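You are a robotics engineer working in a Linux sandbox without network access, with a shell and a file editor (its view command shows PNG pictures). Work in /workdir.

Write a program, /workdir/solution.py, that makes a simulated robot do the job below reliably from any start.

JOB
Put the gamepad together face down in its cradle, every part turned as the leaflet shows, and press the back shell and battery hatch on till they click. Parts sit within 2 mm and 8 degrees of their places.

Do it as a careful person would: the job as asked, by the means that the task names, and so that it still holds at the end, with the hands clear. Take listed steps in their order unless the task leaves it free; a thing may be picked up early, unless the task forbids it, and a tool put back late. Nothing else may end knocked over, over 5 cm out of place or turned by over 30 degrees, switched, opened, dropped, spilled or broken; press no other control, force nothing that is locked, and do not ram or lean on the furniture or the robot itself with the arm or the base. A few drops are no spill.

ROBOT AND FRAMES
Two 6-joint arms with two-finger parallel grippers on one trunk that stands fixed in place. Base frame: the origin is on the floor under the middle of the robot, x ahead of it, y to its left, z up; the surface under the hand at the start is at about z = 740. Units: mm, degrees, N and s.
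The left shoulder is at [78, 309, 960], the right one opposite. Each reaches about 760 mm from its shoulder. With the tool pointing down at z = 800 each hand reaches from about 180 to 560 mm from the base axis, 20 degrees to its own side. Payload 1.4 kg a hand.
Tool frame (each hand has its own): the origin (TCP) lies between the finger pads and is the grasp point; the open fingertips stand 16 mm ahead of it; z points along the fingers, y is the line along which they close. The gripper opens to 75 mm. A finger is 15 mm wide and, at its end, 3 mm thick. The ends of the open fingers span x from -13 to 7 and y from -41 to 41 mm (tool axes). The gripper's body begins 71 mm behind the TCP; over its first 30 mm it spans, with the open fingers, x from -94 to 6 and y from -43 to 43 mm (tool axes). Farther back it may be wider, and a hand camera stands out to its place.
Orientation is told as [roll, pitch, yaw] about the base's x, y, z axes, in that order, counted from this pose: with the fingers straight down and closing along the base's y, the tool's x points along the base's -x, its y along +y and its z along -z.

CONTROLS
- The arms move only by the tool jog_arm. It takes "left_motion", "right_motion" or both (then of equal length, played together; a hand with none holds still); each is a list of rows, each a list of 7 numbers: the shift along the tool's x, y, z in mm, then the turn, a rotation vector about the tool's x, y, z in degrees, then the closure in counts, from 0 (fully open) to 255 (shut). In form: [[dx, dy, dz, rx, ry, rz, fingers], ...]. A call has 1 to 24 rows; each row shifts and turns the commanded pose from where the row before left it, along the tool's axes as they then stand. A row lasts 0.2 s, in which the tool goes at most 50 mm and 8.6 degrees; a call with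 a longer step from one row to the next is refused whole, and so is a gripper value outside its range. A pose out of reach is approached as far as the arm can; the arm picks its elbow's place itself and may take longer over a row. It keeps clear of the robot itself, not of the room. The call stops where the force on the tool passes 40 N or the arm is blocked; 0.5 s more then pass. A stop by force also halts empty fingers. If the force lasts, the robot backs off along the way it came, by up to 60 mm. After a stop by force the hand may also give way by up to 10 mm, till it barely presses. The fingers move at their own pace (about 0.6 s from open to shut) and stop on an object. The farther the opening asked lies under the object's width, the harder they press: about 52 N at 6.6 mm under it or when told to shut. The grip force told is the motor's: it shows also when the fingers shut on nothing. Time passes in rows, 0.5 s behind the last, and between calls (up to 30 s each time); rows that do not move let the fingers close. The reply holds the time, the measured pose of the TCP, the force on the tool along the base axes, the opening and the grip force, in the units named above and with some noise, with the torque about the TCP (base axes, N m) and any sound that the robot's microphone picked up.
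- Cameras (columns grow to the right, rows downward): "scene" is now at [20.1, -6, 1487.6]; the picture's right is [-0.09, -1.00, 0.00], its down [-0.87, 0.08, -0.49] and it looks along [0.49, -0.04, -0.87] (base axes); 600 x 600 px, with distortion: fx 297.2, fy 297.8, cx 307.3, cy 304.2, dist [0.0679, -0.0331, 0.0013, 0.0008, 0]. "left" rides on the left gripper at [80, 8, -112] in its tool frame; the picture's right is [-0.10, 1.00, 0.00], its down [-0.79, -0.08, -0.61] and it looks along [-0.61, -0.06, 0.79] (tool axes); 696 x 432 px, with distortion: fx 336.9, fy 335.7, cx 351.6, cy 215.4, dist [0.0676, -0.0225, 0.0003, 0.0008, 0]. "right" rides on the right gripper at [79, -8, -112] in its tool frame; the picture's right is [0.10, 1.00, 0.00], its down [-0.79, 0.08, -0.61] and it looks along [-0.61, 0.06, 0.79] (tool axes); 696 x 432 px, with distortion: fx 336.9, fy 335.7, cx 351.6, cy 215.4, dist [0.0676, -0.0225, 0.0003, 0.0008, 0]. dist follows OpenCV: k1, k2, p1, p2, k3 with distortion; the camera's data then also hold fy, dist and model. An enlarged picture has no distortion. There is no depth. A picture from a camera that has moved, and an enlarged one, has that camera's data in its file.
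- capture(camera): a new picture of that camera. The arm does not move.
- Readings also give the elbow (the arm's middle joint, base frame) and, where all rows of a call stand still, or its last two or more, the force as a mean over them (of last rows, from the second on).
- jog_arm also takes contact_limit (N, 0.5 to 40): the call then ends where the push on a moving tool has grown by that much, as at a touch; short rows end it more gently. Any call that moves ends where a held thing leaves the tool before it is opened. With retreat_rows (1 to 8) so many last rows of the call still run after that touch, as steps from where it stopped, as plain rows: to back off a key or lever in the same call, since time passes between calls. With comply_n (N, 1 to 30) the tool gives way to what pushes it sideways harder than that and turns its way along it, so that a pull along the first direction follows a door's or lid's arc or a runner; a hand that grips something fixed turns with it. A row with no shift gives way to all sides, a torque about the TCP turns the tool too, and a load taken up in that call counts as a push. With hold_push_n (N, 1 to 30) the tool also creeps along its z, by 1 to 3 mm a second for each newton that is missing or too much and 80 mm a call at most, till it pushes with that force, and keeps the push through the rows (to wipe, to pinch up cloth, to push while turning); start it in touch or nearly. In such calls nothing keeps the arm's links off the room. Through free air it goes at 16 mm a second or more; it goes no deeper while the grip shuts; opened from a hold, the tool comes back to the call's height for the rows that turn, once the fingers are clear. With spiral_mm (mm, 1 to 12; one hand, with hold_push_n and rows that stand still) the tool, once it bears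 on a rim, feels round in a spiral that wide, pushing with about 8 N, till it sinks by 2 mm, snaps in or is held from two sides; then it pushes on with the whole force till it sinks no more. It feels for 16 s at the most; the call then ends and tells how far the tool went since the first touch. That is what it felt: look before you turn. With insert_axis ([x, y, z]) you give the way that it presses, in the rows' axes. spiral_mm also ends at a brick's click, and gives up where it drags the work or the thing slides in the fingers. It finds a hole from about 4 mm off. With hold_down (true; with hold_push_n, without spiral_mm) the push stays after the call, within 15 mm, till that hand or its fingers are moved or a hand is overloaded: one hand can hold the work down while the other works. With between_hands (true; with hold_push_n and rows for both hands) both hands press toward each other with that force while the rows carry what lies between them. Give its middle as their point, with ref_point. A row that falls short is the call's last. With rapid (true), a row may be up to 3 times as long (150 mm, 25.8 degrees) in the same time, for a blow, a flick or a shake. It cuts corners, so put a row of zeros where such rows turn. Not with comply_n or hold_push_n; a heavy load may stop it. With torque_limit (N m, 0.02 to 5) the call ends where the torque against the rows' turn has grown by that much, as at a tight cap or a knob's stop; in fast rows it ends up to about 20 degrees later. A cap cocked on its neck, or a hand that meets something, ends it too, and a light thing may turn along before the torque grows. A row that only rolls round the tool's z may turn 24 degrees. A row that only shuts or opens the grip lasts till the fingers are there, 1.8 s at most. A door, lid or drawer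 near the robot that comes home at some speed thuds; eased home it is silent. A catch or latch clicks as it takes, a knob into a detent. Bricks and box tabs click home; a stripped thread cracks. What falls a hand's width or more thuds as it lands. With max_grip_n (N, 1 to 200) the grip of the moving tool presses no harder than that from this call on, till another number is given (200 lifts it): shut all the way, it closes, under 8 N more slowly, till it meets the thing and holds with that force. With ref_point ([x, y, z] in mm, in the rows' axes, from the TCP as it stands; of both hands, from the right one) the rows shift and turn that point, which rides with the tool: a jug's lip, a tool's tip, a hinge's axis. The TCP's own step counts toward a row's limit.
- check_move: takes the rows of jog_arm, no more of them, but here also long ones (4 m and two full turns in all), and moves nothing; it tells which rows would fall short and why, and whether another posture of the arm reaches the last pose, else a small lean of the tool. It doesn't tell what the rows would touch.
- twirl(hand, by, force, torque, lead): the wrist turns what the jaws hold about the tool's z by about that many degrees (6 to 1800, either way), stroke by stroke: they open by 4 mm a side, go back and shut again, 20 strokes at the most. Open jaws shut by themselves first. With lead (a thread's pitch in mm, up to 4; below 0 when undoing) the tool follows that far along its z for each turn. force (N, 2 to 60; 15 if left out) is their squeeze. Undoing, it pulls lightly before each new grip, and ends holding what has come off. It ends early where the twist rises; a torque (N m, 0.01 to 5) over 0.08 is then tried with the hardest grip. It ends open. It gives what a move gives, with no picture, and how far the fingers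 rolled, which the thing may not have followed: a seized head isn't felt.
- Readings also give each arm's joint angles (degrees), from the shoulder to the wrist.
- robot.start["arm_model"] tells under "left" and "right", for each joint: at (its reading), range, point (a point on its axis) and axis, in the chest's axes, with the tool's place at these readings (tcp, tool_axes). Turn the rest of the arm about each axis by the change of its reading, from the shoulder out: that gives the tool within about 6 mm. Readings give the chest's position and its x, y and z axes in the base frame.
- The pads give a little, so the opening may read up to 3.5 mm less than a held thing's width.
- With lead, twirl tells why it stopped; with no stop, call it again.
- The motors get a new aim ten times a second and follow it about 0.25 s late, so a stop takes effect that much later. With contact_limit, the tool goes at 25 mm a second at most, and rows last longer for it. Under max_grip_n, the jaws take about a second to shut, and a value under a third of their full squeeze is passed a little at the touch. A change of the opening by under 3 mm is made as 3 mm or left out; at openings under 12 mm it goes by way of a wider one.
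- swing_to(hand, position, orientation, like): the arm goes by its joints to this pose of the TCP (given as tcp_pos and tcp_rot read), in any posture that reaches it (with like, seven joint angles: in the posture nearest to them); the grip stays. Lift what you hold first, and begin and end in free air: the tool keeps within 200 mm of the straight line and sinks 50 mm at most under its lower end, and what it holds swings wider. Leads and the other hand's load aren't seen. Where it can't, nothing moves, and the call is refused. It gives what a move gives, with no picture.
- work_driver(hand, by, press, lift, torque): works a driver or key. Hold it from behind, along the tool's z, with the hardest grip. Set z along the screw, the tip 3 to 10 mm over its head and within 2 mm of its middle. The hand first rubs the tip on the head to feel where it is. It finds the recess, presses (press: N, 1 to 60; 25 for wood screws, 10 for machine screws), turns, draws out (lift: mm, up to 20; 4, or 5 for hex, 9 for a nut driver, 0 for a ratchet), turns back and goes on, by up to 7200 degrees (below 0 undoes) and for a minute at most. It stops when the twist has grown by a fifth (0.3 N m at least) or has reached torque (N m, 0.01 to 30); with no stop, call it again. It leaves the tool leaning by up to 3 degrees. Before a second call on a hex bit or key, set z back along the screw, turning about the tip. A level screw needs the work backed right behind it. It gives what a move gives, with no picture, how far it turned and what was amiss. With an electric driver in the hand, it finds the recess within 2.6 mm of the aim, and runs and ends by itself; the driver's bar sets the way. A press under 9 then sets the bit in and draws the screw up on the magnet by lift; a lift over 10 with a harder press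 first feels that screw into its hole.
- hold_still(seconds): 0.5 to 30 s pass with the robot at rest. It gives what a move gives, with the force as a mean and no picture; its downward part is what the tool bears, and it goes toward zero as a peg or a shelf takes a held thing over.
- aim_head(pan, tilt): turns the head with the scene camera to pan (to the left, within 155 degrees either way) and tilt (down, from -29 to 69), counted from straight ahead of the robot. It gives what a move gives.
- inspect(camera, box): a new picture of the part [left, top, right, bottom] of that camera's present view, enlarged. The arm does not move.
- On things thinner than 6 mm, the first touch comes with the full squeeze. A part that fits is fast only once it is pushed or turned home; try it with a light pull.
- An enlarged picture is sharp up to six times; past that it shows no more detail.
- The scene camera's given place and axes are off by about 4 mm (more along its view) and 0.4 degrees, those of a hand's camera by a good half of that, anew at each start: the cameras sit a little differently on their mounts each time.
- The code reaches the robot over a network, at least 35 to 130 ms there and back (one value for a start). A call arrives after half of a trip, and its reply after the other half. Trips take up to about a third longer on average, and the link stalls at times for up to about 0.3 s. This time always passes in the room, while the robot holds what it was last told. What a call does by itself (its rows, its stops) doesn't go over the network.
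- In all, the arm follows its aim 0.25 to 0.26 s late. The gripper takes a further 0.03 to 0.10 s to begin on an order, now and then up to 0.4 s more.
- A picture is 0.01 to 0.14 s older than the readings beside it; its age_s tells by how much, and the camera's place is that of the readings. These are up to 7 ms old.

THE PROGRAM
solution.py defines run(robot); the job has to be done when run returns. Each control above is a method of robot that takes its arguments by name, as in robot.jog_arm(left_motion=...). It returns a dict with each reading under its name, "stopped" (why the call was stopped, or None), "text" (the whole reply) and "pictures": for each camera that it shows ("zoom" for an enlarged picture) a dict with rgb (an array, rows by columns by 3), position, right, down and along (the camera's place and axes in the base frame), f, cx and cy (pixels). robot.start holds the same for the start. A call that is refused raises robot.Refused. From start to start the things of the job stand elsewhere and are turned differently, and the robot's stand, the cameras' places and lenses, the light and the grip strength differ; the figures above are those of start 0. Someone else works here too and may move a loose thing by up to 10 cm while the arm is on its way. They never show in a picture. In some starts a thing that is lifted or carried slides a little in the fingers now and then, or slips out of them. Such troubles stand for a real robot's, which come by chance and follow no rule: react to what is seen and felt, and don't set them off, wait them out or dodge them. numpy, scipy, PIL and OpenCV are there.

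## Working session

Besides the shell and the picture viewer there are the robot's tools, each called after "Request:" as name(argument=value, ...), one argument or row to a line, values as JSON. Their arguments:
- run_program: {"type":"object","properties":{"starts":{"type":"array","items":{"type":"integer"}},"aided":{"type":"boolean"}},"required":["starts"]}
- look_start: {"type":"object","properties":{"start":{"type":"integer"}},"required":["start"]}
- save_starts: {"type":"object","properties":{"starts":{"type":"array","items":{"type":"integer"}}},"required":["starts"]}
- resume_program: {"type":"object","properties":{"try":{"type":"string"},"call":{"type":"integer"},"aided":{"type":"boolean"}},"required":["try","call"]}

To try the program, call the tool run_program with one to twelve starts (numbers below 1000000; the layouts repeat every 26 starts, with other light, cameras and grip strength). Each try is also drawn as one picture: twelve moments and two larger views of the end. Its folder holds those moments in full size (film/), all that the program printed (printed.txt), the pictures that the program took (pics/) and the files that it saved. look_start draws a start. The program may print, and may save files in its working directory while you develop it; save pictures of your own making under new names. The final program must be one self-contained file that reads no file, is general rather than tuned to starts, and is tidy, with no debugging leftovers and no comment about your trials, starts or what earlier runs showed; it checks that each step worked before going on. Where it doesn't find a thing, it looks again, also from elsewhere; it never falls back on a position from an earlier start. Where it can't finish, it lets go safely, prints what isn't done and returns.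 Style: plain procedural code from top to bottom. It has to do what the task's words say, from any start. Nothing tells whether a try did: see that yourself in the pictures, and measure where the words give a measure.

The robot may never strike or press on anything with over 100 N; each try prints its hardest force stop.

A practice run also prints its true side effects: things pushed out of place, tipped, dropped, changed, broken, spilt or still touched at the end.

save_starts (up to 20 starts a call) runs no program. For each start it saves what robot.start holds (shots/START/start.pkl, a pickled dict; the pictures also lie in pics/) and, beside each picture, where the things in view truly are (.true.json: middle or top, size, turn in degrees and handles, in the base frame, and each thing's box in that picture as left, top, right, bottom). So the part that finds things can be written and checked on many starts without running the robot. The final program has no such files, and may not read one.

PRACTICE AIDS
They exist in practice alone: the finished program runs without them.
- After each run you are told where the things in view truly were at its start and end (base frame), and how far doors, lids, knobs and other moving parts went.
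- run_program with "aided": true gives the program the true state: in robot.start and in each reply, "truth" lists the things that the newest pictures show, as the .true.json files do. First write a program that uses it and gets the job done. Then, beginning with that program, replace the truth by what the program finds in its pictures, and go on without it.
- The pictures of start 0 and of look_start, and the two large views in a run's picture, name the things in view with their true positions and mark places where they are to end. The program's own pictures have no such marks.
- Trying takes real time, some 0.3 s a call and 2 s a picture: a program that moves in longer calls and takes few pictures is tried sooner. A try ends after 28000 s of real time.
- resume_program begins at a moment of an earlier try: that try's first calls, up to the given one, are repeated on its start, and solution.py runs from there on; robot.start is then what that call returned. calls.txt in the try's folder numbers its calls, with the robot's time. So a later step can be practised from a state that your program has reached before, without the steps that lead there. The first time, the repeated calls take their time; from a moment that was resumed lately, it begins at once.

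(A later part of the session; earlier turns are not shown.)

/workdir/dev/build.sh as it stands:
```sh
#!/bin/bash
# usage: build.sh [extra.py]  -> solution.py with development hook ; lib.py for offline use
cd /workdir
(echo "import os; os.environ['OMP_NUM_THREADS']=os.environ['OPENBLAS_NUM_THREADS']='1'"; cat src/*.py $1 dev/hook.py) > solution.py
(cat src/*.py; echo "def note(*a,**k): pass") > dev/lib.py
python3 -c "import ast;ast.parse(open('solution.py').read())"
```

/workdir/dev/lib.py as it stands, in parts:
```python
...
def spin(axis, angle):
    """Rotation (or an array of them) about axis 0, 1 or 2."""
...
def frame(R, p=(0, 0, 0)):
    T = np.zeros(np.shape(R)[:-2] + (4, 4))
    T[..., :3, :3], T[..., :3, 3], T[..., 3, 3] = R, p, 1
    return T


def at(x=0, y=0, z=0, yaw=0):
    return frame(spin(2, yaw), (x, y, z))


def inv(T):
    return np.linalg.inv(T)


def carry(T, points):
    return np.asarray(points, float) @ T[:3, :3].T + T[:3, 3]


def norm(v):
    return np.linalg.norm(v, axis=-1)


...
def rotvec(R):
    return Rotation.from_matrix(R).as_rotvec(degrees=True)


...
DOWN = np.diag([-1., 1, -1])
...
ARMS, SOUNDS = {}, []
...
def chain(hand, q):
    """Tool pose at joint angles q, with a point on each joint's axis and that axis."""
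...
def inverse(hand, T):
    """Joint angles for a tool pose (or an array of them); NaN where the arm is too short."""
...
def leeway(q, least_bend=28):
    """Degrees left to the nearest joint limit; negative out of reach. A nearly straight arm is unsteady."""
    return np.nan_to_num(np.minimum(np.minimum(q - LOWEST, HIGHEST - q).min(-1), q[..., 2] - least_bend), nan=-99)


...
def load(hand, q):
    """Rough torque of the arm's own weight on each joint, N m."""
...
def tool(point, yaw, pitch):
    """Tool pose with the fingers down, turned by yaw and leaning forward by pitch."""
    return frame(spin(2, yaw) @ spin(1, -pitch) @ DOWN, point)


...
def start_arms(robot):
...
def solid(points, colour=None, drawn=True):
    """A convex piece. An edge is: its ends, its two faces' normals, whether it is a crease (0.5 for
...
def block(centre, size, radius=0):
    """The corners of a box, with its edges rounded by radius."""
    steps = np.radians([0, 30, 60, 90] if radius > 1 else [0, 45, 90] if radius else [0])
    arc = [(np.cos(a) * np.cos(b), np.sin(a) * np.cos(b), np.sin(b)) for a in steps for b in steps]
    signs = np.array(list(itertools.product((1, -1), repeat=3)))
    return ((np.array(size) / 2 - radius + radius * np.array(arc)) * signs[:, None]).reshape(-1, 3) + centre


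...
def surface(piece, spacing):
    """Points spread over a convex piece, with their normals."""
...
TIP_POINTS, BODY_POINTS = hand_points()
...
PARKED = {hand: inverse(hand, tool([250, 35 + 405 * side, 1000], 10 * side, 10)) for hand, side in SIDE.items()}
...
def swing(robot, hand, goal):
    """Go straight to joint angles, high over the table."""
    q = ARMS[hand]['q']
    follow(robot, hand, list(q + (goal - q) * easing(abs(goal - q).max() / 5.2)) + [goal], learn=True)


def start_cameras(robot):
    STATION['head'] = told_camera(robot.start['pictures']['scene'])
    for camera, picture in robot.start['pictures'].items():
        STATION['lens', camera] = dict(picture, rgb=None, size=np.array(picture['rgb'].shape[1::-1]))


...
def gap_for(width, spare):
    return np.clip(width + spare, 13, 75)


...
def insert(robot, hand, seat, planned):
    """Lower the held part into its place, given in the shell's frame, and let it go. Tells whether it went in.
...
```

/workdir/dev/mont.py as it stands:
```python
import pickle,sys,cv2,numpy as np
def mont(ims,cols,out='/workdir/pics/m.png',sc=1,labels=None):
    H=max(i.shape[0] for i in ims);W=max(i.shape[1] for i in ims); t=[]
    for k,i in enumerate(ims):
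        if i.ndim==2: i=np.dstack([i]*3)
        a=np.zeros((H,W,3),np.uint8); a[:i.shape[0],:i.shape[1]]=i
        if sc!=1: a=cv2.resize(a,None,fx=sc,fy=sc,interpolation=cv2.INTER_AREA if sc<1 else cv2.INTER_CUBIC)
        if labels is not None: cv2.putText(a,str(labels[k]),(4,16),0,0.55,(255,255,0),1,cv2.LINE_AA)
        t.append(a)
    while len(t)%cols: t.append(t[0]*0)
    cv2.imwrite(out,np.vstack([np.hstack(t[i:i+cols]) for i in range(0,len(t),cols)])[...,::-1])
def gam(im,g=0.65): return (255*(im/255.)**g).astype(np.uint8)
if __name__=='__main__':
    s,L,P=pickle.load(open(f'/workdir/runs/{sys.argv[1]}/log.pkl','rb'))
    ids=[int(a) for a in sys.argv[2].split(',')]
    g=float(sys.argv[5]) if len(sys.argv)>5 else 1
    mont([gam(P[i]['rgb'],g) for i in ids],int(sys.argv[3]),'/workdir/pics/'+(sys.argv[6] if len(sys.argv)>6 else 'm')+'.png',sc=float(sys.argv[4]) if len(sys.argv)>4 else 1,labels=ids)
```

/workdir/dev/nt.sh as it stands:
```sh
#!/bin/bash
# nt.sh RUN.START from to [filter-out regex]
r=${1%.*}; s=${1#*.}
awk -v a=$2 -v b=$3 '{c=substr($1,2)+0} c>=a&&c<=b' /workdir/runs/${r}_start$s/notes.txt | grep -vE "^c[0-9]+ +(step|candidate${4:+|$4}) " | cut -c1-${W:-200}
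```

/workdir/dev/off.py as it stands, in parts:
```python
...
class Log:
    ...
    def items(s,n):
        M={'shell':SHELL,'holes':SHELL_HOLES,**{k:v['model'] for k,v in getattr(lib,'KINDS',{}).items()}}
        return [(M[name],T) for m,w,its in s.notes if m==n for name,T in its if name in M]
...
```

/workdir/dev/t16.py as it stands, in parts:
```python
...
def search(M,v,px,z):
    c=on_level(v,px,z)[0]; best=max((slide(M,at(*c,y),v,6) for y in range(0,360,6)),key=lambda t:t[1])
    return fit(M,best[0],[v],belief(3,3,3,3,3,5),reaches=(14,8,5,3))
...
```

```bash
cd /workdir/dev; W=215 ./nt.sh 036.19 776 910 'step|flat|candidate|sink|base'
```

```text
c776 SEAT circuit board #214 score=0.56 off=[0.86 0.29 0.02 -0.07 -0.3 -0.27] free=0.55 free_off=[-0.4 0.46 1.41 0.76 0.19 0.39]
c776 SEATED
c776 STEP back shell
c778 examine back shell #215 score=0.55 off=[-0.02 1.31 -0.44 0.13 0.37 -0.22] T=[558.79 -393.62 750.09 0.06 0 -2.12] up=[-0 0 1]
c778 plan back shell right True cost=2.95 pick=2.16 lift=0.02 width=37.30 q=[-3.67 63.37 56.5 61.23 94.47 -90.48] lean=[4.94 0]
c781 examine back shell #216 score=0.47 off=[-0.38 -0.73 -0.01 -0.06 0.03 0.1] T=[558.41 -394.35 750.08 -0 0.03 -2.02] up=[-0 -0 1]
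c781 plan back shell right True cost=2.34 pick=1.55 lift=0.02 width=37.30 q=[-3.73 63.27 56.72 61.12 94.53 -90.64] lean=[5 0.03]
c786 before closing #217 off=[2.36 0.19 0.75 -0.07 0.02 0.09] gap=51.00
c787 closed 36.30 37.30 force=30.20
c789 held #218 score=0.44 off=[0.33 -0.01 -0.54 0.04 -0.08 -0.03] free=0.44 slid=[0.34 -0.02 -0.56 0.09 -0.07 -0.01]
c789 insert back shell cost=0.80 lift=0.00 q=[37.48 52.48 72.63 59.05 92.94 -50.74] slant=26.85
c791 held #219 score=0.46 off=[0.38 0.01 -0.46 -0.14 -0.06 -0.05] free=0.46 slid=[0.38 0.01 -0.45 -0.16 -0.06 -0.05]
c791 observed [2.69 3.97 15.88 0.34 -0.12 -0.06]
c793 held #220 score=0.44 off=[0.35 0 -0.49 -0.19 -0.24 -0.02] free=0.38 slid=[1.1 -0.04 -0.59 -0.22 -0.74 0.34]
c793 observed [3.13 0.59 6.41 0.51 -0.24 -0.05]
c796 held #221 score=0.44 off=[0.36 0.02 -0.5 -0.13 -0.25 -0.01] free=0.44 slid=[0.36 0.02 -0.5 -0.17 -0.25 -0.03]
c796 observed [3.06 2.43 7.06 1.05 -0.23 -0.07]
c801 dipped [0.69 -0.18 3.67 0.63 0.03 -0.04]
c805 held #222 score=0.44 off=[0.46 -0.04 -0.6 -0.11 0.08 -0.08] free=0.40 slid=[1.06 0.05 -1.18 -0.55 -1.86 0.43]
c805 observed [2.47 0.2 2.68 0.06 -0.01 -0.01]
c808 press right cost=11.36 lift=3.70 q=[22.19 35.71 104.34 37.44 79.79 113.6] lean=[10 0]
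c816 pushed 20 tool=[417.02 -84.87 797.01 -121.25 -120.59 -11.29]
c817 pushed 25 tool=[417.29 -84.98 796.46 -120.96 -119.57 -11.82]
c818 pushed 30 tool=[415.83 -85.21 791.8 -120.36 -118.64 -11.44]
c819 risen tool=[413.05 -86.37 810.71 -120.11 -118.35 -10.62]
c820 NOT DONE
c823 examine back shell #223 score=0.51 off=[-0.82 1.59 -4.72 3 -3 0.48] T=[429.82 -81.45 765.95 3.07 -3.01 -0.08] up=[0.05 0.05 1]
c823 plan back shell right True cost=1.97 pick=1.18 lift=0.00 width=55.30 q=[27.7 47.94 80.33 48.81 87.74 28.95] lean=[-3 3.08]
c826 examine back shell #224 score=0.46 off=[0.5 -1.29 0.13 -3.21 2.9 -0.48] T=[430.32 -82.73 766.08 -0.15 -0.13 -0.56] up=[0 -0 1]
c826 plan back shell right True cost=1.72 pick=0.97 lift=0.00 width=55.30 q=[29.09 47.64 80.43 48.7 91.7 30.67] lean=[-5.13 -0.14]
c839 before closing #225 off=[0.81 0.35 3.18 0.22 -0.19 -1.92] gap=67.20
c839 TROUBLE the fingers met something on their way to the back shell
c844 examine back shell #226 score=0.47 off=[-2.45 2.09 -0.04 0.58 0.26 -0.24] T=[427.87 -80.64 766.03 0.43 0.14 -0.8] up=[-0 0.01 1]
c844 plan back shell right True cost=3.86 pick=2.24 lift=1.00 width=37.30 q=[28.89 39.13 95.76 35.83 71.28 -57.45] lean=[-20.43 0.14]
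c847 examine back shell #227 score=0.52 off=[0.66 2.24 0.02 0.61 0.08 0.24] T=[428.53 -78.4 766.05 1.05 0.22 -0.56] up=[-0 0.02 1]
c847 plan back shell right True cost=3.54 pick=1.92 lift=1.01 width=37.30 q=[28.83 39.3 95.53 35.72 70.66 -57.65] lean=[-21.04 0.23]
c857 before closing #228 off=[2.72 1.31 2.97 0.1 -0.35 0.09] gap=51.00
c857 TROUBLE the fingers met something on their way to the back shell
c863 examine back shell #229 score=0.53 off=[2.96 -5.75 0.03 -1.08 -0.58 -0.45] T=[431.49 -84.15 766.08 -0.03 -0.36 -1] up=[0.01 -0 1]
c863 plan back shell left True cost=5.14 pick=2.98 lift=1.00 width=37.30 q=[-43.84 59.06 58.69 48.36 106.44 40.25] lean=[-20.03 0.36]
c868 examine back shell #230 score=0.51 off=[-3.49 3.26 3.24 -0.51 1.01 0.27] T=[428.01 -80.89 769.32 -0.55 0.64 -0.74] up=[-0.01 -0.01 1]
c868 plan back shell left True cost=4.44 pick=2.28 lift=1.01 width=37.30 q=[-43.44 57.9 60.17 48.37 107.51 40.13] lean=[-20.55 -0.64]
c875 before closing #231 off=[0.4 0.22 0.86 -0.26 0.16 1.69] gap=49.50
c876 closed 36.30 37.30 force=30.80
c878 held #232 score=0.63 off=[-1.74 -0.05 0.2 0.11 0.39 1.62] free=0.63 slid=[-1.77 -0.06 0.25 0.16 0.39 1.64]
c878 insert back shell cost=6.22 lift=0.00 q=[-43.54 57.47 61.02 47.27 107.02 38.29] slant=52.67
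c880 held #233 score=0.63 off=[-1.83 0.01 0.36 0.09 0.38 1.58] free=0.63 slid=[-1.85 -0 0.39 0.14 0.38 1.6]
c880 observed [-0.28 1.72 12.73 0.36 0.02 0.38]
c882 held #234 score=0.64 off=[-1.85 0 0.38 0.09 0.36 1.56] free=0.64 slid=[-1.88 -0.01 0.41 0.15 0.35 1.57]
c882 observed [1.15 -0.18 7.18 -0.31 -0.72 -0.35]
c888 held #235 score=0.62 off=[-1.79 0.02 0.29 0.01 0.39 1.51] free=0.63 slid=[-1.84 0.01 0.36 0.07 0.38 1.53]
c888 observed [1.06 0.41 8.27 -0.25 -0.45 0.24]
c892 dipped [-0.73 0.98 1.2 0.12 0.24 -0.23]
c895 held #236 score=0.63 off=[-1.82 0.05 0.25 -0 0.31 1.43] free=0.63 slid=[-1.85 0.04 0.29 0.04 0.31 1.44]
c895 observed [-0.58 1.15 0.67 -0.08 0.06 -0.13]
c898 press right cost=2.96 lift=2.67 q=[25.61 39.57 94.87 46.81 89.01 101.69] lean=[0 0]
c906 pushed 20 tool=[418.56 -83.02 796.04 -109.14 -142.09 -1.23]
c907 pushed 25 tool=[418.56 -83.13 795.52 -109.13 -141.53 -1.6]
c908 TEXT ['heard: snap']
c908 pushed 30 tool=[417.09 -84.05 790.28 -108.86 -140.73 -1.03]
c909 risen tool=[414.65 -85.5 806.4 -108.6 -140.2 -0.17]
c910 SEATED
c910 STEP cell
```

```bash
cd /workdir; cat > dev/pr1.py <<'E'
def run(robot):
    start_arms(robot); start_cameras(robot)
    swing(robot,'right',PARKED['right']); swing(robot,'left',inverse('left',tool([330,220,900],0,0)))
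    out=[]; A=ARMS['left']['aim']
    def row(a,b):
        s=inv(a)@b; return [*s[:3,3].round(1).tolist(),*rotvec(s[:3,:3]).round(2).tolist(),0]
    for y in (215,60,340):
      for z in (760,790,830):
        for pitch in (-20,0,20):
          for yaw in range(-150,151,30):
            B=np.degrees(np.arctan2(y-300,250-60))
            P=frame(spin(2,B)@spin(1,-pitch)@spin(2,yaw-B)@DOWN,[340,y,z]); Q=at(-200)@P
            if leeway(inverse('left',P))<3 or leeway(inverse('left',at(-110)@P))<3: continue
            r=robot._r.check_move(left_motion=[row(A,P),row(P,Q)])
            out.append((P,r['text']))
    pickle.dump(out,open('probe.pkl','wb'))
    for P,t in out[:6]: print(t)
E
dev/build.sh dev/pr1.py
```

```text
(no output)
```

Request:
run_program(
  starts=[14],
)

```text
start 14: the program ran to its end; ended at 14 s after 210 calls; force stops 0; side effects: none; picture: runs/037_start14/film.png
truly, at the start (base frame, mm): pad button middle [246.0, 75.0, 747.0], turned -106.0 degrees; pad button middle [226.0, 217.0, 747.0], turned -118.0 degrees; home button middle [356.0, 197.0, 757.0], turned -160.0 degrees; pad button middle [444.0, -34.0, 757.0], turned -108.0 degrees; menu button middle [566.0, 93.0, 747.0], turned -163.0 degrees; large contact pad middle [450.0, 145.0, 759.0], turned -82.0 degrees; shoulder button middle [392.0, 34.0, 756.0], turned 14.0 degrees; rumble motor middle [370.0, -417.0, 758.0], turned 111.0 degrees; menu button middle [538.0, 162.0, 757.0], turned 142.0 degrees; large contact pad middle [450.0, 75.0, 759.0], turned -102.0 degrees; shoulder button middle [432.0, -141.0, 756.0], turned 165.0 degrees; rumble motor middle [289.0, -220.0, 758.0], turned 45.0 degrees; direction pad middle [508.0, -4.0, 757.0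], turned 76.0 degrees; small contact pad middle [515.0, 115.0, 759.0], turned -98.0 degrees; gamepad circuit board middle [500.0, -115.0, 760.0], turned -86.0 degrees; penlight cell middle [354.0, -264.0, 759.0], turned -62.0 degrees
truly, at the end (base frame, mm): pad button middle [246.0, 75.0, 747.0], turned -106.0 degrees; pad button middle [226.0, 217.0, 747.0], turned -118.0 degrees; home button middle [356.0, 197.0, 757.0], turned -160.0 degrees; pad button middle [444.0, -34.0, 757.0], turned -108.0 degrees; menu button middle [566.0, 93.0, 747.0], turned -163.0 degrees; large contact pad middle [450.0, 145.0, 759.0], turned -82.0 degrees; shoulder button middle [392.0, 34.0, 756.0], turned 14.0 degrees; rumble motor middle [370.0, -417.0, 758.0], turned 111.0 degrees; large contact pad middle [450.0, 75.0, 759.0], turned -102.0 degrees; shoulder button middle [432.0, -141.0, 756.0], turned 165.0 degrees; rumble motor middle [289.0, -220.0, 758.0], turned 45.0 degrees; direction pad middle [508.0, -4.0, 757.0], turned 76.0 degrees; small contact pad middle [515.0, 115.0, 759.0], turned -98.0 degrees; gamepad circuit board middle [500.0, -115.0, 760.0], turned -86.0 degrees; penlight cell middle [354.0, -264.0, 759.0], turned -62.0 degrees; penlight cell middle [392.0, -230.0, 758.0], turned 90.0 degrees
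left hand would fall short: row 2 (row 2: the arm would meet the robot's body; short by 105.0 mm and 0.0 degrees; no clear posture reaches the last pose from here)
left hand would fall short: row 2 (row 2: the arm would meet the robot's body; short by 68.0 mm and 0.0 degrees; no clear posture reaches the last pose from here)
left hand would fall short: row 2 (row 2: the arm would meet the robot's body; short by 62.0 mm and 0.0 degrees; no clear posture reaches the last pose from here)
left hand would fall short: row 2 (row 2: the arm would meet the robot's body; short by 45.0 mm and 0.0 degrees; no clear posture reaches the last pose from here)
left hand would fall short: row 2 (row 2: the arm would meet the robot's body; short by 21.0 mm and 0.0 degrees; no clear posture reaches the last pose from here)
left hand would fall short: row 2 (row 2: the arm would meet the robot's body; short by 45.0 mm and 0.0 degrees; no clear posture reaches the last pose from here)
real 52 cpu 2
```

```bash
cd /workdir/dev; cat > pr2.py <<'E'
from off import *
import re
D=pickle.load(open('/workdir/runs/037_start14/probe.pkl','rb')); rows=[]
for P,t in D:
    m=re.search(r"row 2: ([^;]*); short by ([\d.]+) mm and ([\d.]+)",t)
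    if not m or 'body' not in m[1]: print('--',P[:3,3],t[:140]); continue
    T=at(-200+float(m[2]))@P; q=inverse('left',T); _,pts,_=chain('left',q)
    cam=carry(T,[87,0,-121]); heel=carry(T,[-90,0,-80])
    rows.append((T,q))
    if P[1,3]==215 and P[2,3]!=830 or P[2,3]==790 and abs(T[2,2])>0.99: print(T[:3,3].round(),'q',q.round(),'j4',pts[3].round(),'wr',pts[4].round(),'cam',cam.round(),'heel',heel.round(),m[3])
pickle.dump(rows,open('/tmp/rows.pkl','wb')); print(len(rows))
E
python3 pr2.py | cut -c1-190 | head -120
```

```text
[245. 215. 760.] q [-34.  27. 132.  41.  93.  86.] j4 [296. 140. 987.] wr [275. 154. 918.] cam [326. 274. 871.] heel [225. 126. 838.] 0.0
[208. 215. 760.] q [-37.  27. 134.  38.  94.  53.] j4 [279. 133. 980.] wr [259. 148. 910.] cam [248. 284. 886.] heel [231. 115. 823.] 0.0
[202. 215. 760.] q [-34.  30. 132.  37.  93.  26.] j4 [295. 141. 974.] wr [274. 155. 904.] cam [200. 272. 898.] heel [268. 128. 810.] 0.0
[185. 215. 760.] q [-31.  29. 135.  36.  92.  -1.] j4 [294. 158. 971.] wr [273. 171. 901.] cam [152. 239. 903.] heel [283. 161. 805.] 0.0
[161. 215. 760.] q [-29.  26. 141.  33.  92. -29.] j4 [277. 181. 972.] wr [255. 193. 903.] cam [116. 196. 901.] heel [271. 206. 807.] 0.0
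[185. 215. 760.] q [-22.  26. 139.  35.  89. -52.] j4 [297. 205. 977.] wr [274. 214. 907.] cam [150. 153. 891.] heel [285. 250. 817.] 0.0
[201. 215. 760.] q [-18.  23. 140.  36.  88. -78.] j4 [299. 222. 984.] wr [275. 230. 915.] cam [196. 123. 877.] heel [270. 282. 832.] 0.0
[207. 215. 760.] q [ -18.   19.  144.   37.   88. -108.] j4 [284. 228. 992.] wr [260. 235. 922.] cam [243. 112. 862.] heel [234. 293. 848.] 0.0
[266. 215. 760.] q [-34.  15. 147.  18.  90.  86.] j4 [ 244.  177. 1000.] wr [244. 177. 926.] cam [310. 290. 881.] heel [221. 137. 840.] 0.0
[227. 215. 760.] q [-38.  13. 149.  17.  90.  52.] j4 [ 227.  171. 1000.] wr [227. 171. 926.] cam [227. 302. 881.] heel [227. 125. 840.] 0.0
[221. 215. 760.] q [-34.  15. 147.  18.  90.  26.] j4 [ 243.  177. 1000.] wr [243. 177. 926.] cam [178. 290. 881.] heel [266. 137. 840.] 0.0
[201. 215. 760.] q [-31.  13. 150.  17.  90.  -1.] j4 [ 239.  193. 1000.] wr [239. 193. 926.] cam [126. 258. 881.] heel [279. 170. 840.] 0.0
[196. 215. 760.] q [-25.  12. 152.  16.  90. -25.] j4 [ 240.  215. 1000.] wr [240. 215. 926.] cam [109. 215. 881.] heel [286. 215. 840.] 0.0
[201. 215. 760.] q [-19.  10. 154.  16.  90. -49.] j4 [ 239.  237. 1000.] wr [239. 237. 926.] cam [126. 172. 881.] heel [279. 260. 840.] 0.0
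[219. 215. 760.] q [-15.  10. 155.  15.  90. -75.] j4 [ 241.  253. 1000.] wr [241. 253. 926.] cam [176. 140. 881.] heel [264. 293. 840.] 0.0
[227. 215. 760.] q [ -14.    7.  158.   15.   90. -104.] j4 [ 227.  259. 1000.] wr [227. 259. 926.] cam [227. 128. 881.] heel [227. 305. 840.] 0.0
[284. 215. 760.] q [-34.  10. 163. -13.  87.  87.] j4 [190. 214. 984.] wr [210. 200. 915.] cam [289. 307. 877.] heel [215. 148. 832.] 0.0
[248. 215. 760.] q [-38.   5. 165.  -9.  85.  53.] j4 [176. 210. 992.] wr [195. 195. 922.] cam [212. 318. 862.] heel [221. 137. 848.] 0.0
[249. 215. 760.] q [-32.   6. 161.  -7.  87.  28.] j4 [196. 214. 998.] wr [217. 201. 928.] cam [172. 306. 850.] heel [265. 150. 860.] 0.0
[286. 215. 760.] q [-22.  12. 152.  -3.  91.   8.] j4 [ 246.  227. 1001.] wr [270. 217. 931.] cam [178. 273. 844.] heel [334. 183. 866.] 0.0
[299. 215. 760.] q [-15.  14. 149.  -3.  93. -15.] j4 [ 265.  246. 1000.] wr [289. 239. 930.] cam [179. 230. 847.] heel [360. 228. 863.] 0.0
[295. 215. 760.] q [-10.  13. 153.  -5.  95. -41.] j4 [256. 265. 995.] wr [280. 261. 925.] cam [185. 187. 856.] heel [345. 272. 853.] 0.0
[262. 215. 760.] q [ -8.   8. 164. -11.  96. -69.] j4 [208. 280. 988.] wr [232. 276. 918.] cam [181. 156. 871.] heel [282. 304. 838.] 0.0
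[236. 215. 790.] q [-35.  20. 132.  47.  94.  85.] j4 [ 286.  139. 1018.] wr [266. 154. 948.] cam [317. 274. 901.] heel [216. 126. 868.] 0.0
[208. 215. 790.] q [-37.  21. 133.  45.  94.  53.] j4 [ 279.  133. 1010.] wr [259. 148. 940.] cam [248. 284. 916.] heel [231. 115. 853.] 0.0
[204. 215. 790.] q [-34.  24. 131.  45.  93.  27.] j4 [ 297.  141. 1004.] wr [276. 155. 934.] cam [202. 272. 928.] heel [270. 128. 840.] 0.0
[190. 215. 790.] q [-31.  24. 133.  43.  92.  -0.] j4 [ 299.  158. 1001.] wr [278. 171. 931.] cam [157. 239. 933.] heel [288. 161. 835.] 0.0
[170. 215. 790.] q [-28.  20. 139.  41.  91. -28.] j4 [ 286.  181. 1002.] wr [264. 193. 933.] cam [125. 196. 931.] heel [280. 206. 837.] 0.0
[190. 215. 790.] q [-21.  20. 137.  43.  89. -52.] j4 [ 302.  205. 1007.] wr [279. 214. 937.] cam [155. 153. 921.] heel [290. 250. 847.] 0.0
[204. 215. 790.] q [-18.  17. 138.  44.  88. -78.] j4 [ 302.  222. 1014.] wr [278. 230. 945.] cam [199. 123. 907.] heel [273. 282. 862.] 0.0
[205. 215. 790.] q [ -18.   12.  143.   45.   88. -108.] j4 [ 282.  228. 1022.] wr [258. 235. 952.] cam [241. 112. 892.] heel [232. 293. 878.] 0.0
[266. 215. 790.] q [-34.   8. 145.  27.  90.  86.] j4 [ 244.  177. 1030.] wr [244. 177. 956.] cam [310. 290. 911.] heel [221. 137. 870.] 0.0
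[227. 215. 790.] q [-38.   6. 147.  27.  90.  52.] j4 [ 227.  171. 1030.] wr [227. 171. 956.] cam [227. 302. 911.] heel [227. 125. 870.] 0.0
[221. 215. 790.] q [-34.   8. 145.  27.  90.  26.] j4 [ 243.  177. 1030.] wr [243. 177. 956.] cam [178. 290. 911.] heel [266. 137. 870.] 0.0
[201. 215. 790.] q [-31.   6. 148.  27.  90.  -1.] j4 [ 239.  193. 1030.] wr [239. 193. 956.] cam [126. 258. 911.] heel [279. 170. 870.] 0.0
[172. 215. 790.] q [-29.  -1. 155.  26.  90. -29.] j4 [ 216.  215. 1030.] wr [216. 215. 956.] cam [ 85. 215. 911.] heel [262. 215. 870.] 0.0
[201. 215. 790.] q [-19.   2. 152.  26.  90. -49.] j4 [ 239.  237. 1030.] wr [239. 237. 956.] cam [126. 172. 911.] heel [279. 260. 870.] 0.0
[219. 215. 790.] q [-15.   1. 153.  26.  90. -75.] j4 [ 241.  253. 1030.] wr [241. 253. 956.] cam [176. 140. 911.] heel [264. 293. 870.] 0.0
[227. 215. 790.] q [ -14.   -2.  156.   26.   90. -104.] j4 [ 227.  259. 1030.] wr [227. 259. 956.] cam [227. 128. 911.] heel [227. 305. 870.] 0.0
[284. 215. 790.] q [-34.  -1. 161.   0.  87.  87.] j4 [ 190.  214. 1014.] wr [210. 200. 945.] cam [289. 307. 907.] heel [215. 148. 862.] 0.0
[248. 215. 790.] q [-38.  -6. 162.   4.  85.  53.] j4 [ 176.  210. 1022.] wr [195. 195. 952.] cam [212. 318. 892.] heel [221. 137. 878.] 0.0
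[238. 215. 790.] q [-34.  -6. 161.   6.  87.  26.] j4 [ 185.  215. 1028.] wr [206. 201. 958.] cam [161. 306. 880.] heel [254. 150. 890.] 0.0
[270. 215. 790.] q [-23.   1. 153.   6.  90.   7.] j4 [ 231.  227. 1031.] wr [254. 217. 961.] cam [162. 273. 874.] heel [318. 183. 896.] 0.0
[245. 215. 790.] q [-19.  -5. 159.   6.  92. -19.] j4 [ 211.  247. 1030.] wr [235. 239. 960.] cam [125. 230. 877.] heel [306. 228. 893.] 0.0
[218. 215. 790.] q [-15. -13. 167.   7.  93. -46.] j4 [ 179.  267. 1025.] wr [203. 261. 955.] cam [108. 187. 886.] heel [268. 272. 883.] 0.0
[239. 215. 790.] q [ -9. -10. 167.   3.  95. -70.] j4 [ 185.  280. 1018.] wr [209. 276. 948.] cam [158. 156. 901.] heel [259. 304. 868.] 0.0
[275.  60. 790.] q [-56.  25. 122.  34.  90.  94.] j4 [ 237.   38. 1030.] wr [237.  38. 956.] cam [350. 104. 911.] heel [197.  15. 870.] 0.0
[266.  60. 790.] q [-57.  27. 117.  36.  90.  63.] j4 [ 244.   22. 1030.] wr [244.  22. 956.] cam [310. 135. 911.] heel [221. -18. 870.] 0.0
[227.  60. 790.] q [-60.  27. 118.  35.  90.  30.] j4 [ 227.   16. 1030.] wr [227.  16. 956.] cam [227. 147. 911.] heel [227. -30. 870.] 0.0
[221.  60. 790.] q [-57.  27. 117.  36.  90.   3.] j4 [ 243.   22. 1030.] wr [243.  22. 956.] cam [178. 135. 911.] heel [266. -18. 870.] 0.0
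[201.  60. 790.] q [-56.  25. 121.  34.  90. -26.] j4 [ 239.   38. 1030.] wr [239.  38. 956.] cam [126. 104. 911.] heel [279.  15. 870.] 0.0
[171.  60. 790.] q [-57.  19. 129.  31.  90. -57.] j4 [ 215.   60. 1030.] wr [215.  60. 956.] cam [ 84.  60. 911.] heel [261.  60. 870.] 0.0
[201.  60. 790.] q [-51.  19. 130.  31.  90. -81.] j4 [ 239.   82. 1030.] wr [239.  82. 956.] cam [126.  17. 911.] heel [279. 105. 870.] 0.0
[220.  60. 790.] q [ -48.   17.  133.   30.   90. -108.] j4 [ 242.   98. 1030.] wr [242.  98. 956.] cam [176. -15. 911.] heel [265. 138. 870.] 0.0
[227. 340. 790.] q [ -1.  -3. 157.  26.  90.  89.] j4 [ 227.  296. 1030.] wr [227. 296. 956.] cam [227. 427. 911.] heel [227. 250. 870.] 0.0
[221. 340. 790.] q [  1.   0. 154.  26.  90.  61.] j4 [ 243.  302. 1030.] wr [243. 302. 956.] cam [178. 415. 911.] heel [266. 262. 870.] 0.0
[201. 340. 790.] q [  6.  -0. 154.  26.  90.  36.] j4 [ 239.  318. 1030.] wr [239. 318. 956.] cam [126. 384. 911.] heel [279. 295. 870.] 0.0
[187. 340. 790.] q [ 13.  -1. 155.  26.  90.  13.] j4 [ 231.  340. 1030.] wr [231. 340. 956.] cam [100. 340. 911.] heel [277. 340. 870.] 0.0
[201. 340. 790.] q [ 19.   2. 152.  26.  90. -11.] j4 [ 239.  362. 1030.] wr [239. 362. 956.] cam [126. 296. 911.] heel [279. 385. 870.] 0.0
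[219. 340. 790.] q [ 23.   3. 151.  26.  90. -37.] j4 [ 241.  378. 1030.] wr [241. 378. 956.] cam [176. 265. 911.] heel [264. 418. 870.] 0.0
[227. 340. 790.] q [ 27.   1. 153.  26.  90. -63.] j4 [ 227.  384. 1030.] wr [227. 384. 956.] cam [227. 253. 911.] heel [227. 430. 870.] 0.0
[266. 340. 790.] q [ 23.   4. 150.  26.  90. -97.] j4 [ 244.  378. 1030.] wr [244. 378. 956.] cam [310. 265. 911.] heel [221. 418. 870.] 0.0
208
```

```bash
cd /workdir/dev; cat > pr3.py <<'E'
from off import *
from scipy.optimize import differential_evolution
rows=pickle.load(open('/tmp/rows.pkl','rb')); Ts=np.array([r[0] for r in rows]); q=np.array([r[1] for r in rows])
for T,qq in rows:
    if T[2,3]==830 and T[1,3]==215 and abs(T[2,2])>.99: print(T[:3,3].round(),qq.round())
g=np.linspace(0,1,7); U=np.array([p for p in itertools.product(g,g,g) if min(p)==0 or max(p)==1])
def gap(p):
    x0,zt,W,za,zb,xa,xb,cr=p
    P=np.array([xa,-W,za])+U*np.array([xb-xa,2*W,zb-za]); C=np.array([87,0,-121])+cr*(2*U[::3]-1)/norm(2*U[::3]-1)[:,None]
    w=np.einsum('nij,pj->npi',Ts[:,:3,:3],np.vstack([P,C]))+Ts[:,None,:3,3]
    dx,dz=w[...,0]-x0,w[...,2]-zt
    d=np.where((dx>0)&(dz>0),np.hypot(dx,dz),np.maximum(dx,dz))
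    return d.min(1)
r=differential_evolution(lambda p:np.log(1+(gap(p)/3)**2).mean(),[(140,190),(840,1000),(45,90),(-110,-60),(-200,-90),(-110,-70),(0,30),(5,40)],maxiter=60,popsize=10,seed=1,polish=False)
print(r.x,r.fun); d=gap(r.x); print(np.percentile(d,[0,5,25,50,75,90,95,100]))
for k in np.argsort(-abs(d))[:25]: print(Ts[k][:3,3].round(),q[k].round(),Ts[k][:3,2],d[k].round())
E
time python3 pr3.py
```

```text
[231. 215. 830.] [-40.  -6. 147.  39.  90.  80.]
[214. 215. 830.] [-40.  -4. 145.  39.  90.  50.]
[212. 215. 830.] [-35.  -2. 143.  39.  90.  25.]
[206. 215. 830.] [-30.  -2. 143.  39.  90.  -0.]
[170. 215. 830.] [-29. -10. 150.  40.  90. -29.]
[196. 215. 830.] [-20.  -8. 149.  39.  90. -50.]
[212. 215. 830.] [-15.  -9. 150.  40.  90. -75.]
[214. 215. 830.] [ -15.  -15.  154.   41.   90. -105.]
[173.79 889.54  53.42 -60.07 -90.07 -86.58   3.35   5.02] 1.3019258819994306
[-18.43 -13.3   -6.15  -0.21   2.58   9.85  14.58  33.86]
[211. 340. 830.] [ 12.  -5. 146.  39.  90.  12.] [ 0.  0. -1.] 34.0
[224. 340. 830.] [ 17.  -2. 143.  39.  90. -13.] [ 0.  0. -1.] 21.0
[236. 340. 830.] [ 10. -21. 157.  24.  89.  10.] [ 0.33  0.07 -0.94] 20.0
[177. 340. 830.] [ 13.  10. 139.  51.  89.  13.] [-0.33 -0.07 -0.94] 20.0
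[215.  60. 790.] [-54.  12. 140.   8.  89. -24.] [ 0.21 -0.27 -0.94] -18.0
[245. 215. 790.] [-19.  -5. 159.   6.  92. -19.] [ 0.31 -0.14 -0.94] -18.0
[177. 215. 830.] [-27.  13. 135.  52.  91. -27.] [-0.31  0.14 -0.94] 18.0
[270. 215. 790.] [-23.   1. 153.   6.  90.   7.] [ 0.31 -0.14 -0.94] -17.0
[284. 340. 790.] [  8.   1. 153.   6.  89.   8.] [ 0.33  0.07 -0.94] -17.0
[193. 215. 830.] [-21.  13. 134.  54.  89. -51.] [-0.31  0.14 -0.94] 16.0
[206. 340. 830.] [  3.   9. 137.  54.  93.  64.] [-0.33 -0.07 -0.94] 16.0
[189.  60. 760.] [-52.  38. 112.  50.  90. -82.] [-0.21  0.27 -0.94] -16.0
[205. 215. 830.] [-18.  10. 135.  55.  88. -78.] [-0.31  0.14 -0.94] 16.0
[193. 340. 830.] [  7.  11. 137.  52.  92.  38.] [-0.33 -0.07 -0.94] 16.0
[208. 340. 830.] [  2.   4. 141.  55.  93.  93.] [-0.33 -0.07 -0.94] 15.0
[192.  60. 830.] [-52.  29. 108.  63.  90. -82.] [-0.21  0.27 -0.94] 15.0
[238. 215. 790.] [-34.  -6. 161.   6.  87.  26.] [ 0.31 -0.14 -0.94] -15.0
[241. 340. 830.] [ 17. -19. 156.  23.  92. -13.] [ 0.33  0.07 -0.94] 14.0
[204.  60. 830.] [ -51.   25.  111.   63.   90. -111.] [-0.21  0.27 -0.94] 13.0
[195. 340. 830.] [ 18.  13. 134.  52.  88. -12.] [-0.33 -0.07 -0.94] 13.0
[201. 340. 760.] [  6.   8. 157.  15.  90.  36.] [ 0.  0. -1.] -13.0
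[201. 340. 760.] [ 19.  10. 154.  16.  90. -11.] [ 0.  0. -1.] -13.0
[199.  60. 760.] [-51.  24. 132.  24.  90. -81.] [ 0.  0. -1.] -13.0
[205. 340. 760.] [ 12.  11. 154.  16.  90.  12.] [ 0.  0. -1.] -13.0
[201. 215. 760.] [-31.  13. 150.  17.  90.  -1.] [ 0.  0. -1.] -13.0
real	0m41.392s
user	0m36.395s
sys	0m4.987s
```

```bash
cd /workdir/dev; cat > pr4.py <<'E'
from off import *
rows=pickle.load(open('/tmp/rows.pkl','rb')); Ts=np.array([r[0] for r in rows]); q=np.array([r[1] for r in rows])
def margin(pts,x0=176,zt=920):
    P=pts[:,:3]+np.outer(pts[:,3],[0,12,0])
    w=np.einsum('nij,pj->npi',Ts[:,:3,:3],P)+Ts[:,None,:3,3]
    return np.where(w[...,2]<zt+3,w[...,0]-x0,999).min(1)
for name,W,za,zb in (('now',0,0,0),('w60',60,-85,-125),('w64',64,-80,-125),('w68',68,-90,-125)):
    pts=BODY_POINTS if not W else np.vstack([BODY_POINTS,np.insert(surface(solid(block((-44,0,(za+zb)/2),(102,2*W,za-zb))),25)[0],3,0,axis=1)])
    d=margin(pts); k=Ts[:,2,3]<800; print(name,np.percentile(d[k],[0,5,25,50,75,90,95,100]))
    if W==64:
        for i in np.argsort(-d*k)[:12]: print('  ',Ts[i][:3,3].round(),q[i].round(),Ts[i][:3,2],d[i].round())
E
python3 pr4.py
```

```text
now [-118.16  -89.61  -48.24  -22.19    0.87    5.51    6.      7.13]
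w60 [-118.16  -89.61  -48.24  -24.24   -9.     -0.88    1.15    3.9 ]
w64 [-118.16  -89.61  -48.24  -25.24  -13.     -5.5    -3.68   -0.43]
   [206. 215. 830.] [-34.  17. 128.  54.  93.  27.] [-0.31  0.14 -0.94] -2.0
   [195. 215. 830.] [-30.  17. 130.  53.  92.   0.] [-0.31  0.14 -0.94] 7.0
   [177. 215. 830.] [-27.  13. 135.  52.  91. -27.] [-0.31  0.14 -0.94] -2.0
   [193. 215. 830.] [-21.  13. 134.  54.  89. -51.] [-0.31  0.14 -0.94] 6.0
   [205. 215. 830.] [-18.  10. 135.  55.  88. -78.] [-0.31  0.14 -0.94] 9.0
   [207. 215. 830.] [ -18.    5.  139.   56.   88. -108.] [-0.31  0.14 -0.94] 6.0
   [231. 215. 830.] [-40.  -6. 147.  39.  90.  80.] [ 0.  0. -1.] -48.0
   [214. 215. 830.] [-40.  -4. 145.  39.  90.  50.] [ 0.  0. -1.] -26.0
   [212. 215. 830.] [-35.  -2. 143.  39.  90.  25.] [ 0.  0. -1.] -23.0
   [206. 215. 830.] [-30.  -2. 143.  39.  90.  -0.] [ 0.  0. -1.] -8.0
   [170. 215. 830.] [-29. -10. 150.  40.  90. -29.] [ 0.  0. -1.] -13.0
   [196. 215. 830.] [-20.  -8. 149.  39.  90. -50.] [ 0.  0. -1.] -18.0
w68 [-118.16  -89.61  -48.24  -26.24  -16.28   -5.71   -4.03   -0.33]
```

```bash
cd /workdir/dev; cat > j5.py <<'E'
from off import *
import glob,re
out=[]
for d in sorted(glob.glob(f'/workdir/runs/03[246]_start*')):
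    L=Log(d.split('/')[-1]); closed=[(int(m[1]),float(m[2])) for m in re.finditer(r'c(\d+) closed \S+ (\S+)',open(d+'/notes.txt').read())]
    M=L.d['moves']
    for i,m in enumerate(M):
        if len(m['aims'])==2 and np.allclose(m['aims'][0],m['aims'][1]) and closed:
            w=[w for c,w in closed if c<m['call']][-1]; gap=gap_for(max(w,M[i-1]['opening']),3.5)
            nxt=[x['opening'] for x in M[i+1:i+3]]
            out.append((m['opening']-gap,d[-11:],m['call'],w,M[i-1]['opening'],m['opening'],nxt))
e=np.array([o[0] for o in out]); print(len(e),np.percentile(e,[0,1,5,25,50,75,95,100]))
for o in sorted(out)[:16]: print(o)
print([o for o in out if o[-1][-1]<72][:10])
E
python3 j5.py
```

```text
654 [-2.6  -0.65 -0.4  -0.1   0.1   0.3   0.5   1.9 ]
(np.float64(-2.6000000000000014), '036_start21', 571, 40.0, 39.8, 40.9, [43.9, 75.0])
(np.float64(-1.6999999999999993), '036_start15', 321, 13.2, 12.1, 15.0, [18.0, 74.8])
(np.float64(-1.0), '036_start18', 1004, 50.0, 49.6, 52.5, [52.5, 74.5])
(np.float64(-0.7999999999999989), '036_start23', 200, 13.2, 12.0, 15.9, [15.9, 17.1])
(np.float64(-0.7000000000000028), '/032_start3', 959, 40.0, 39.4, 42.8, [42.8, 74.8])
(np.float64(-0.7000000000000028), '036_start18', 589, 31.0, 30.0, 33.8, [34.0, 74.8])
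(np.float64(-0.6999999999999993), '036_start19', 696, 25.7, 24.6, 28.5, [28.5, 75.0])
(np.float64(-0.6000000000000014), '032_start11', 240, 13.2, 13.3, 16.2, [16.2, 75.1])
(np.float64(-0.5999999999999943), '032_start10', 796, 55.3, 54.3, 58.2, [58.2, 75.0])
(np.float64(-0.5), '/032_start1', 113, 13.2, 12.3, 16.2, [16.2, 75.0])
(np.float64(-0.5), '/032_start3', 242, 15.0, 13.9, 18.0, [18.0, 74.8])
(np.float64(-0.5), '/032_start4', 339, 9.0, 9.8, 12.8, [12.8, 75.0])
(np.float64(-0.5), '/032_start5', 214, 13.2, 12.4, 16.2, [16.2, 75.1])
(np.float64(-0.5), '/032_start9', 687, 18.0, 0.0, 21.0, [21.0, 74.7])
(np.float64(-0.5), '/032_start9', 712, 18.0, 0.0, 21.0, [21.0, 74.9])
(np.float64(-0.5), '/034_start8', 799, 14.2, 13.3, 17.2, [17.2, 74.5])
[(np.float64(-0.7999999999999989), '036_start23', 200, 13.2, 12.0, 15.9, [15.9, 17.1])]
```

```bash
cd /workdir/dev; cat > j6.py <<'E'
import glob,re,sys,numpy as np,collections
np.set_printoptions(precision=2,suppress=True,linewidth=200)
R=collections.defaultdict(list)
for d in sorted(sum((glob.glob(f'/workdir/runs/{r}_start*') for r in sys.argv[1:]),[])):
    last=name=None
    for l in open(d+'/notes.txt'):
        w=l.split()
        if len(w)<2: continue
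        if w[1]=='STEP': name=' '.join(w[2:]); name='button' if name.split()[0] in('yellow','green','red','purple','white') else name
        if w[1]=='observed': last=np.array(re.search(r'\[(.*)\]',l)[1].split(),float)
        if w[1] in('BLOCKED','put','insert'): last=None
        if w[1] in('SEATED','NOT') and last is not None: R[name].append((w[1]=='SEATED',np.hypot(*last[:2]),last[2],d[-11:],w[0])); last=None
for n,v in R.items():
    ok=np.array([x[1] for x in v if x[0]]); print(n,len(ok),np.percentile(ok,[50,80,95,100]),'fails',[(round(x[1],1),x[2],x[3],x[4]) for x in v if not x[0]])
E
python3 j6.py 032 034 036 | sed 's/np.float64//g'
```

```text
button 134 [0.49 0.72 1.56 2.33] fails [((1.3), (5.01), '036_start23', 'c206')]
menu button 52 [0.47 0.71 1.4  1.77] fails []
direction pad 26 [0.29 0.47 1.73 2.19] fails []
shoulder button 52 [0.55 0.81 1.07 1.25] fails [((5.0), (4.67), '036_start24', 'c599')]
large pad 50 [0.47 0.67 0.79 0.92] fails [((0.7), (1.82), '/032_start3', 'c765'), ((0.3), (4.13), '/032_start3', 'c1001'), ((1.5), (3.99), '/032_start3', 'c1393'), ((3.2), (5.29), '/032_start3', 'c1638')]
small pad 24 [0.57 0.69 0.95 1.02] fails [((4.1), (1.61), '036_start24', 'c828')]
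motor 44 [0.4  0.61 1.67 2.48] fails []
circuit board 22 [0.69 0.82 1.04 1.45] fails [((4.6), (1.18), '036_start18', 'c969')]
cell 44 [0.75 1.42 1.85 2.26] fails [((0.7), (3.99), '/032_start5', 'c925')]
back shell 12 [0.29 1.07 1.21 1.29] fails [((2.0), (2.74), '036_start13', 'c865'), ((2.5), (2.68), '036_start19', 'c820')]
hatch 12 [0.61 0.76 1.46 1.92] fails []
```

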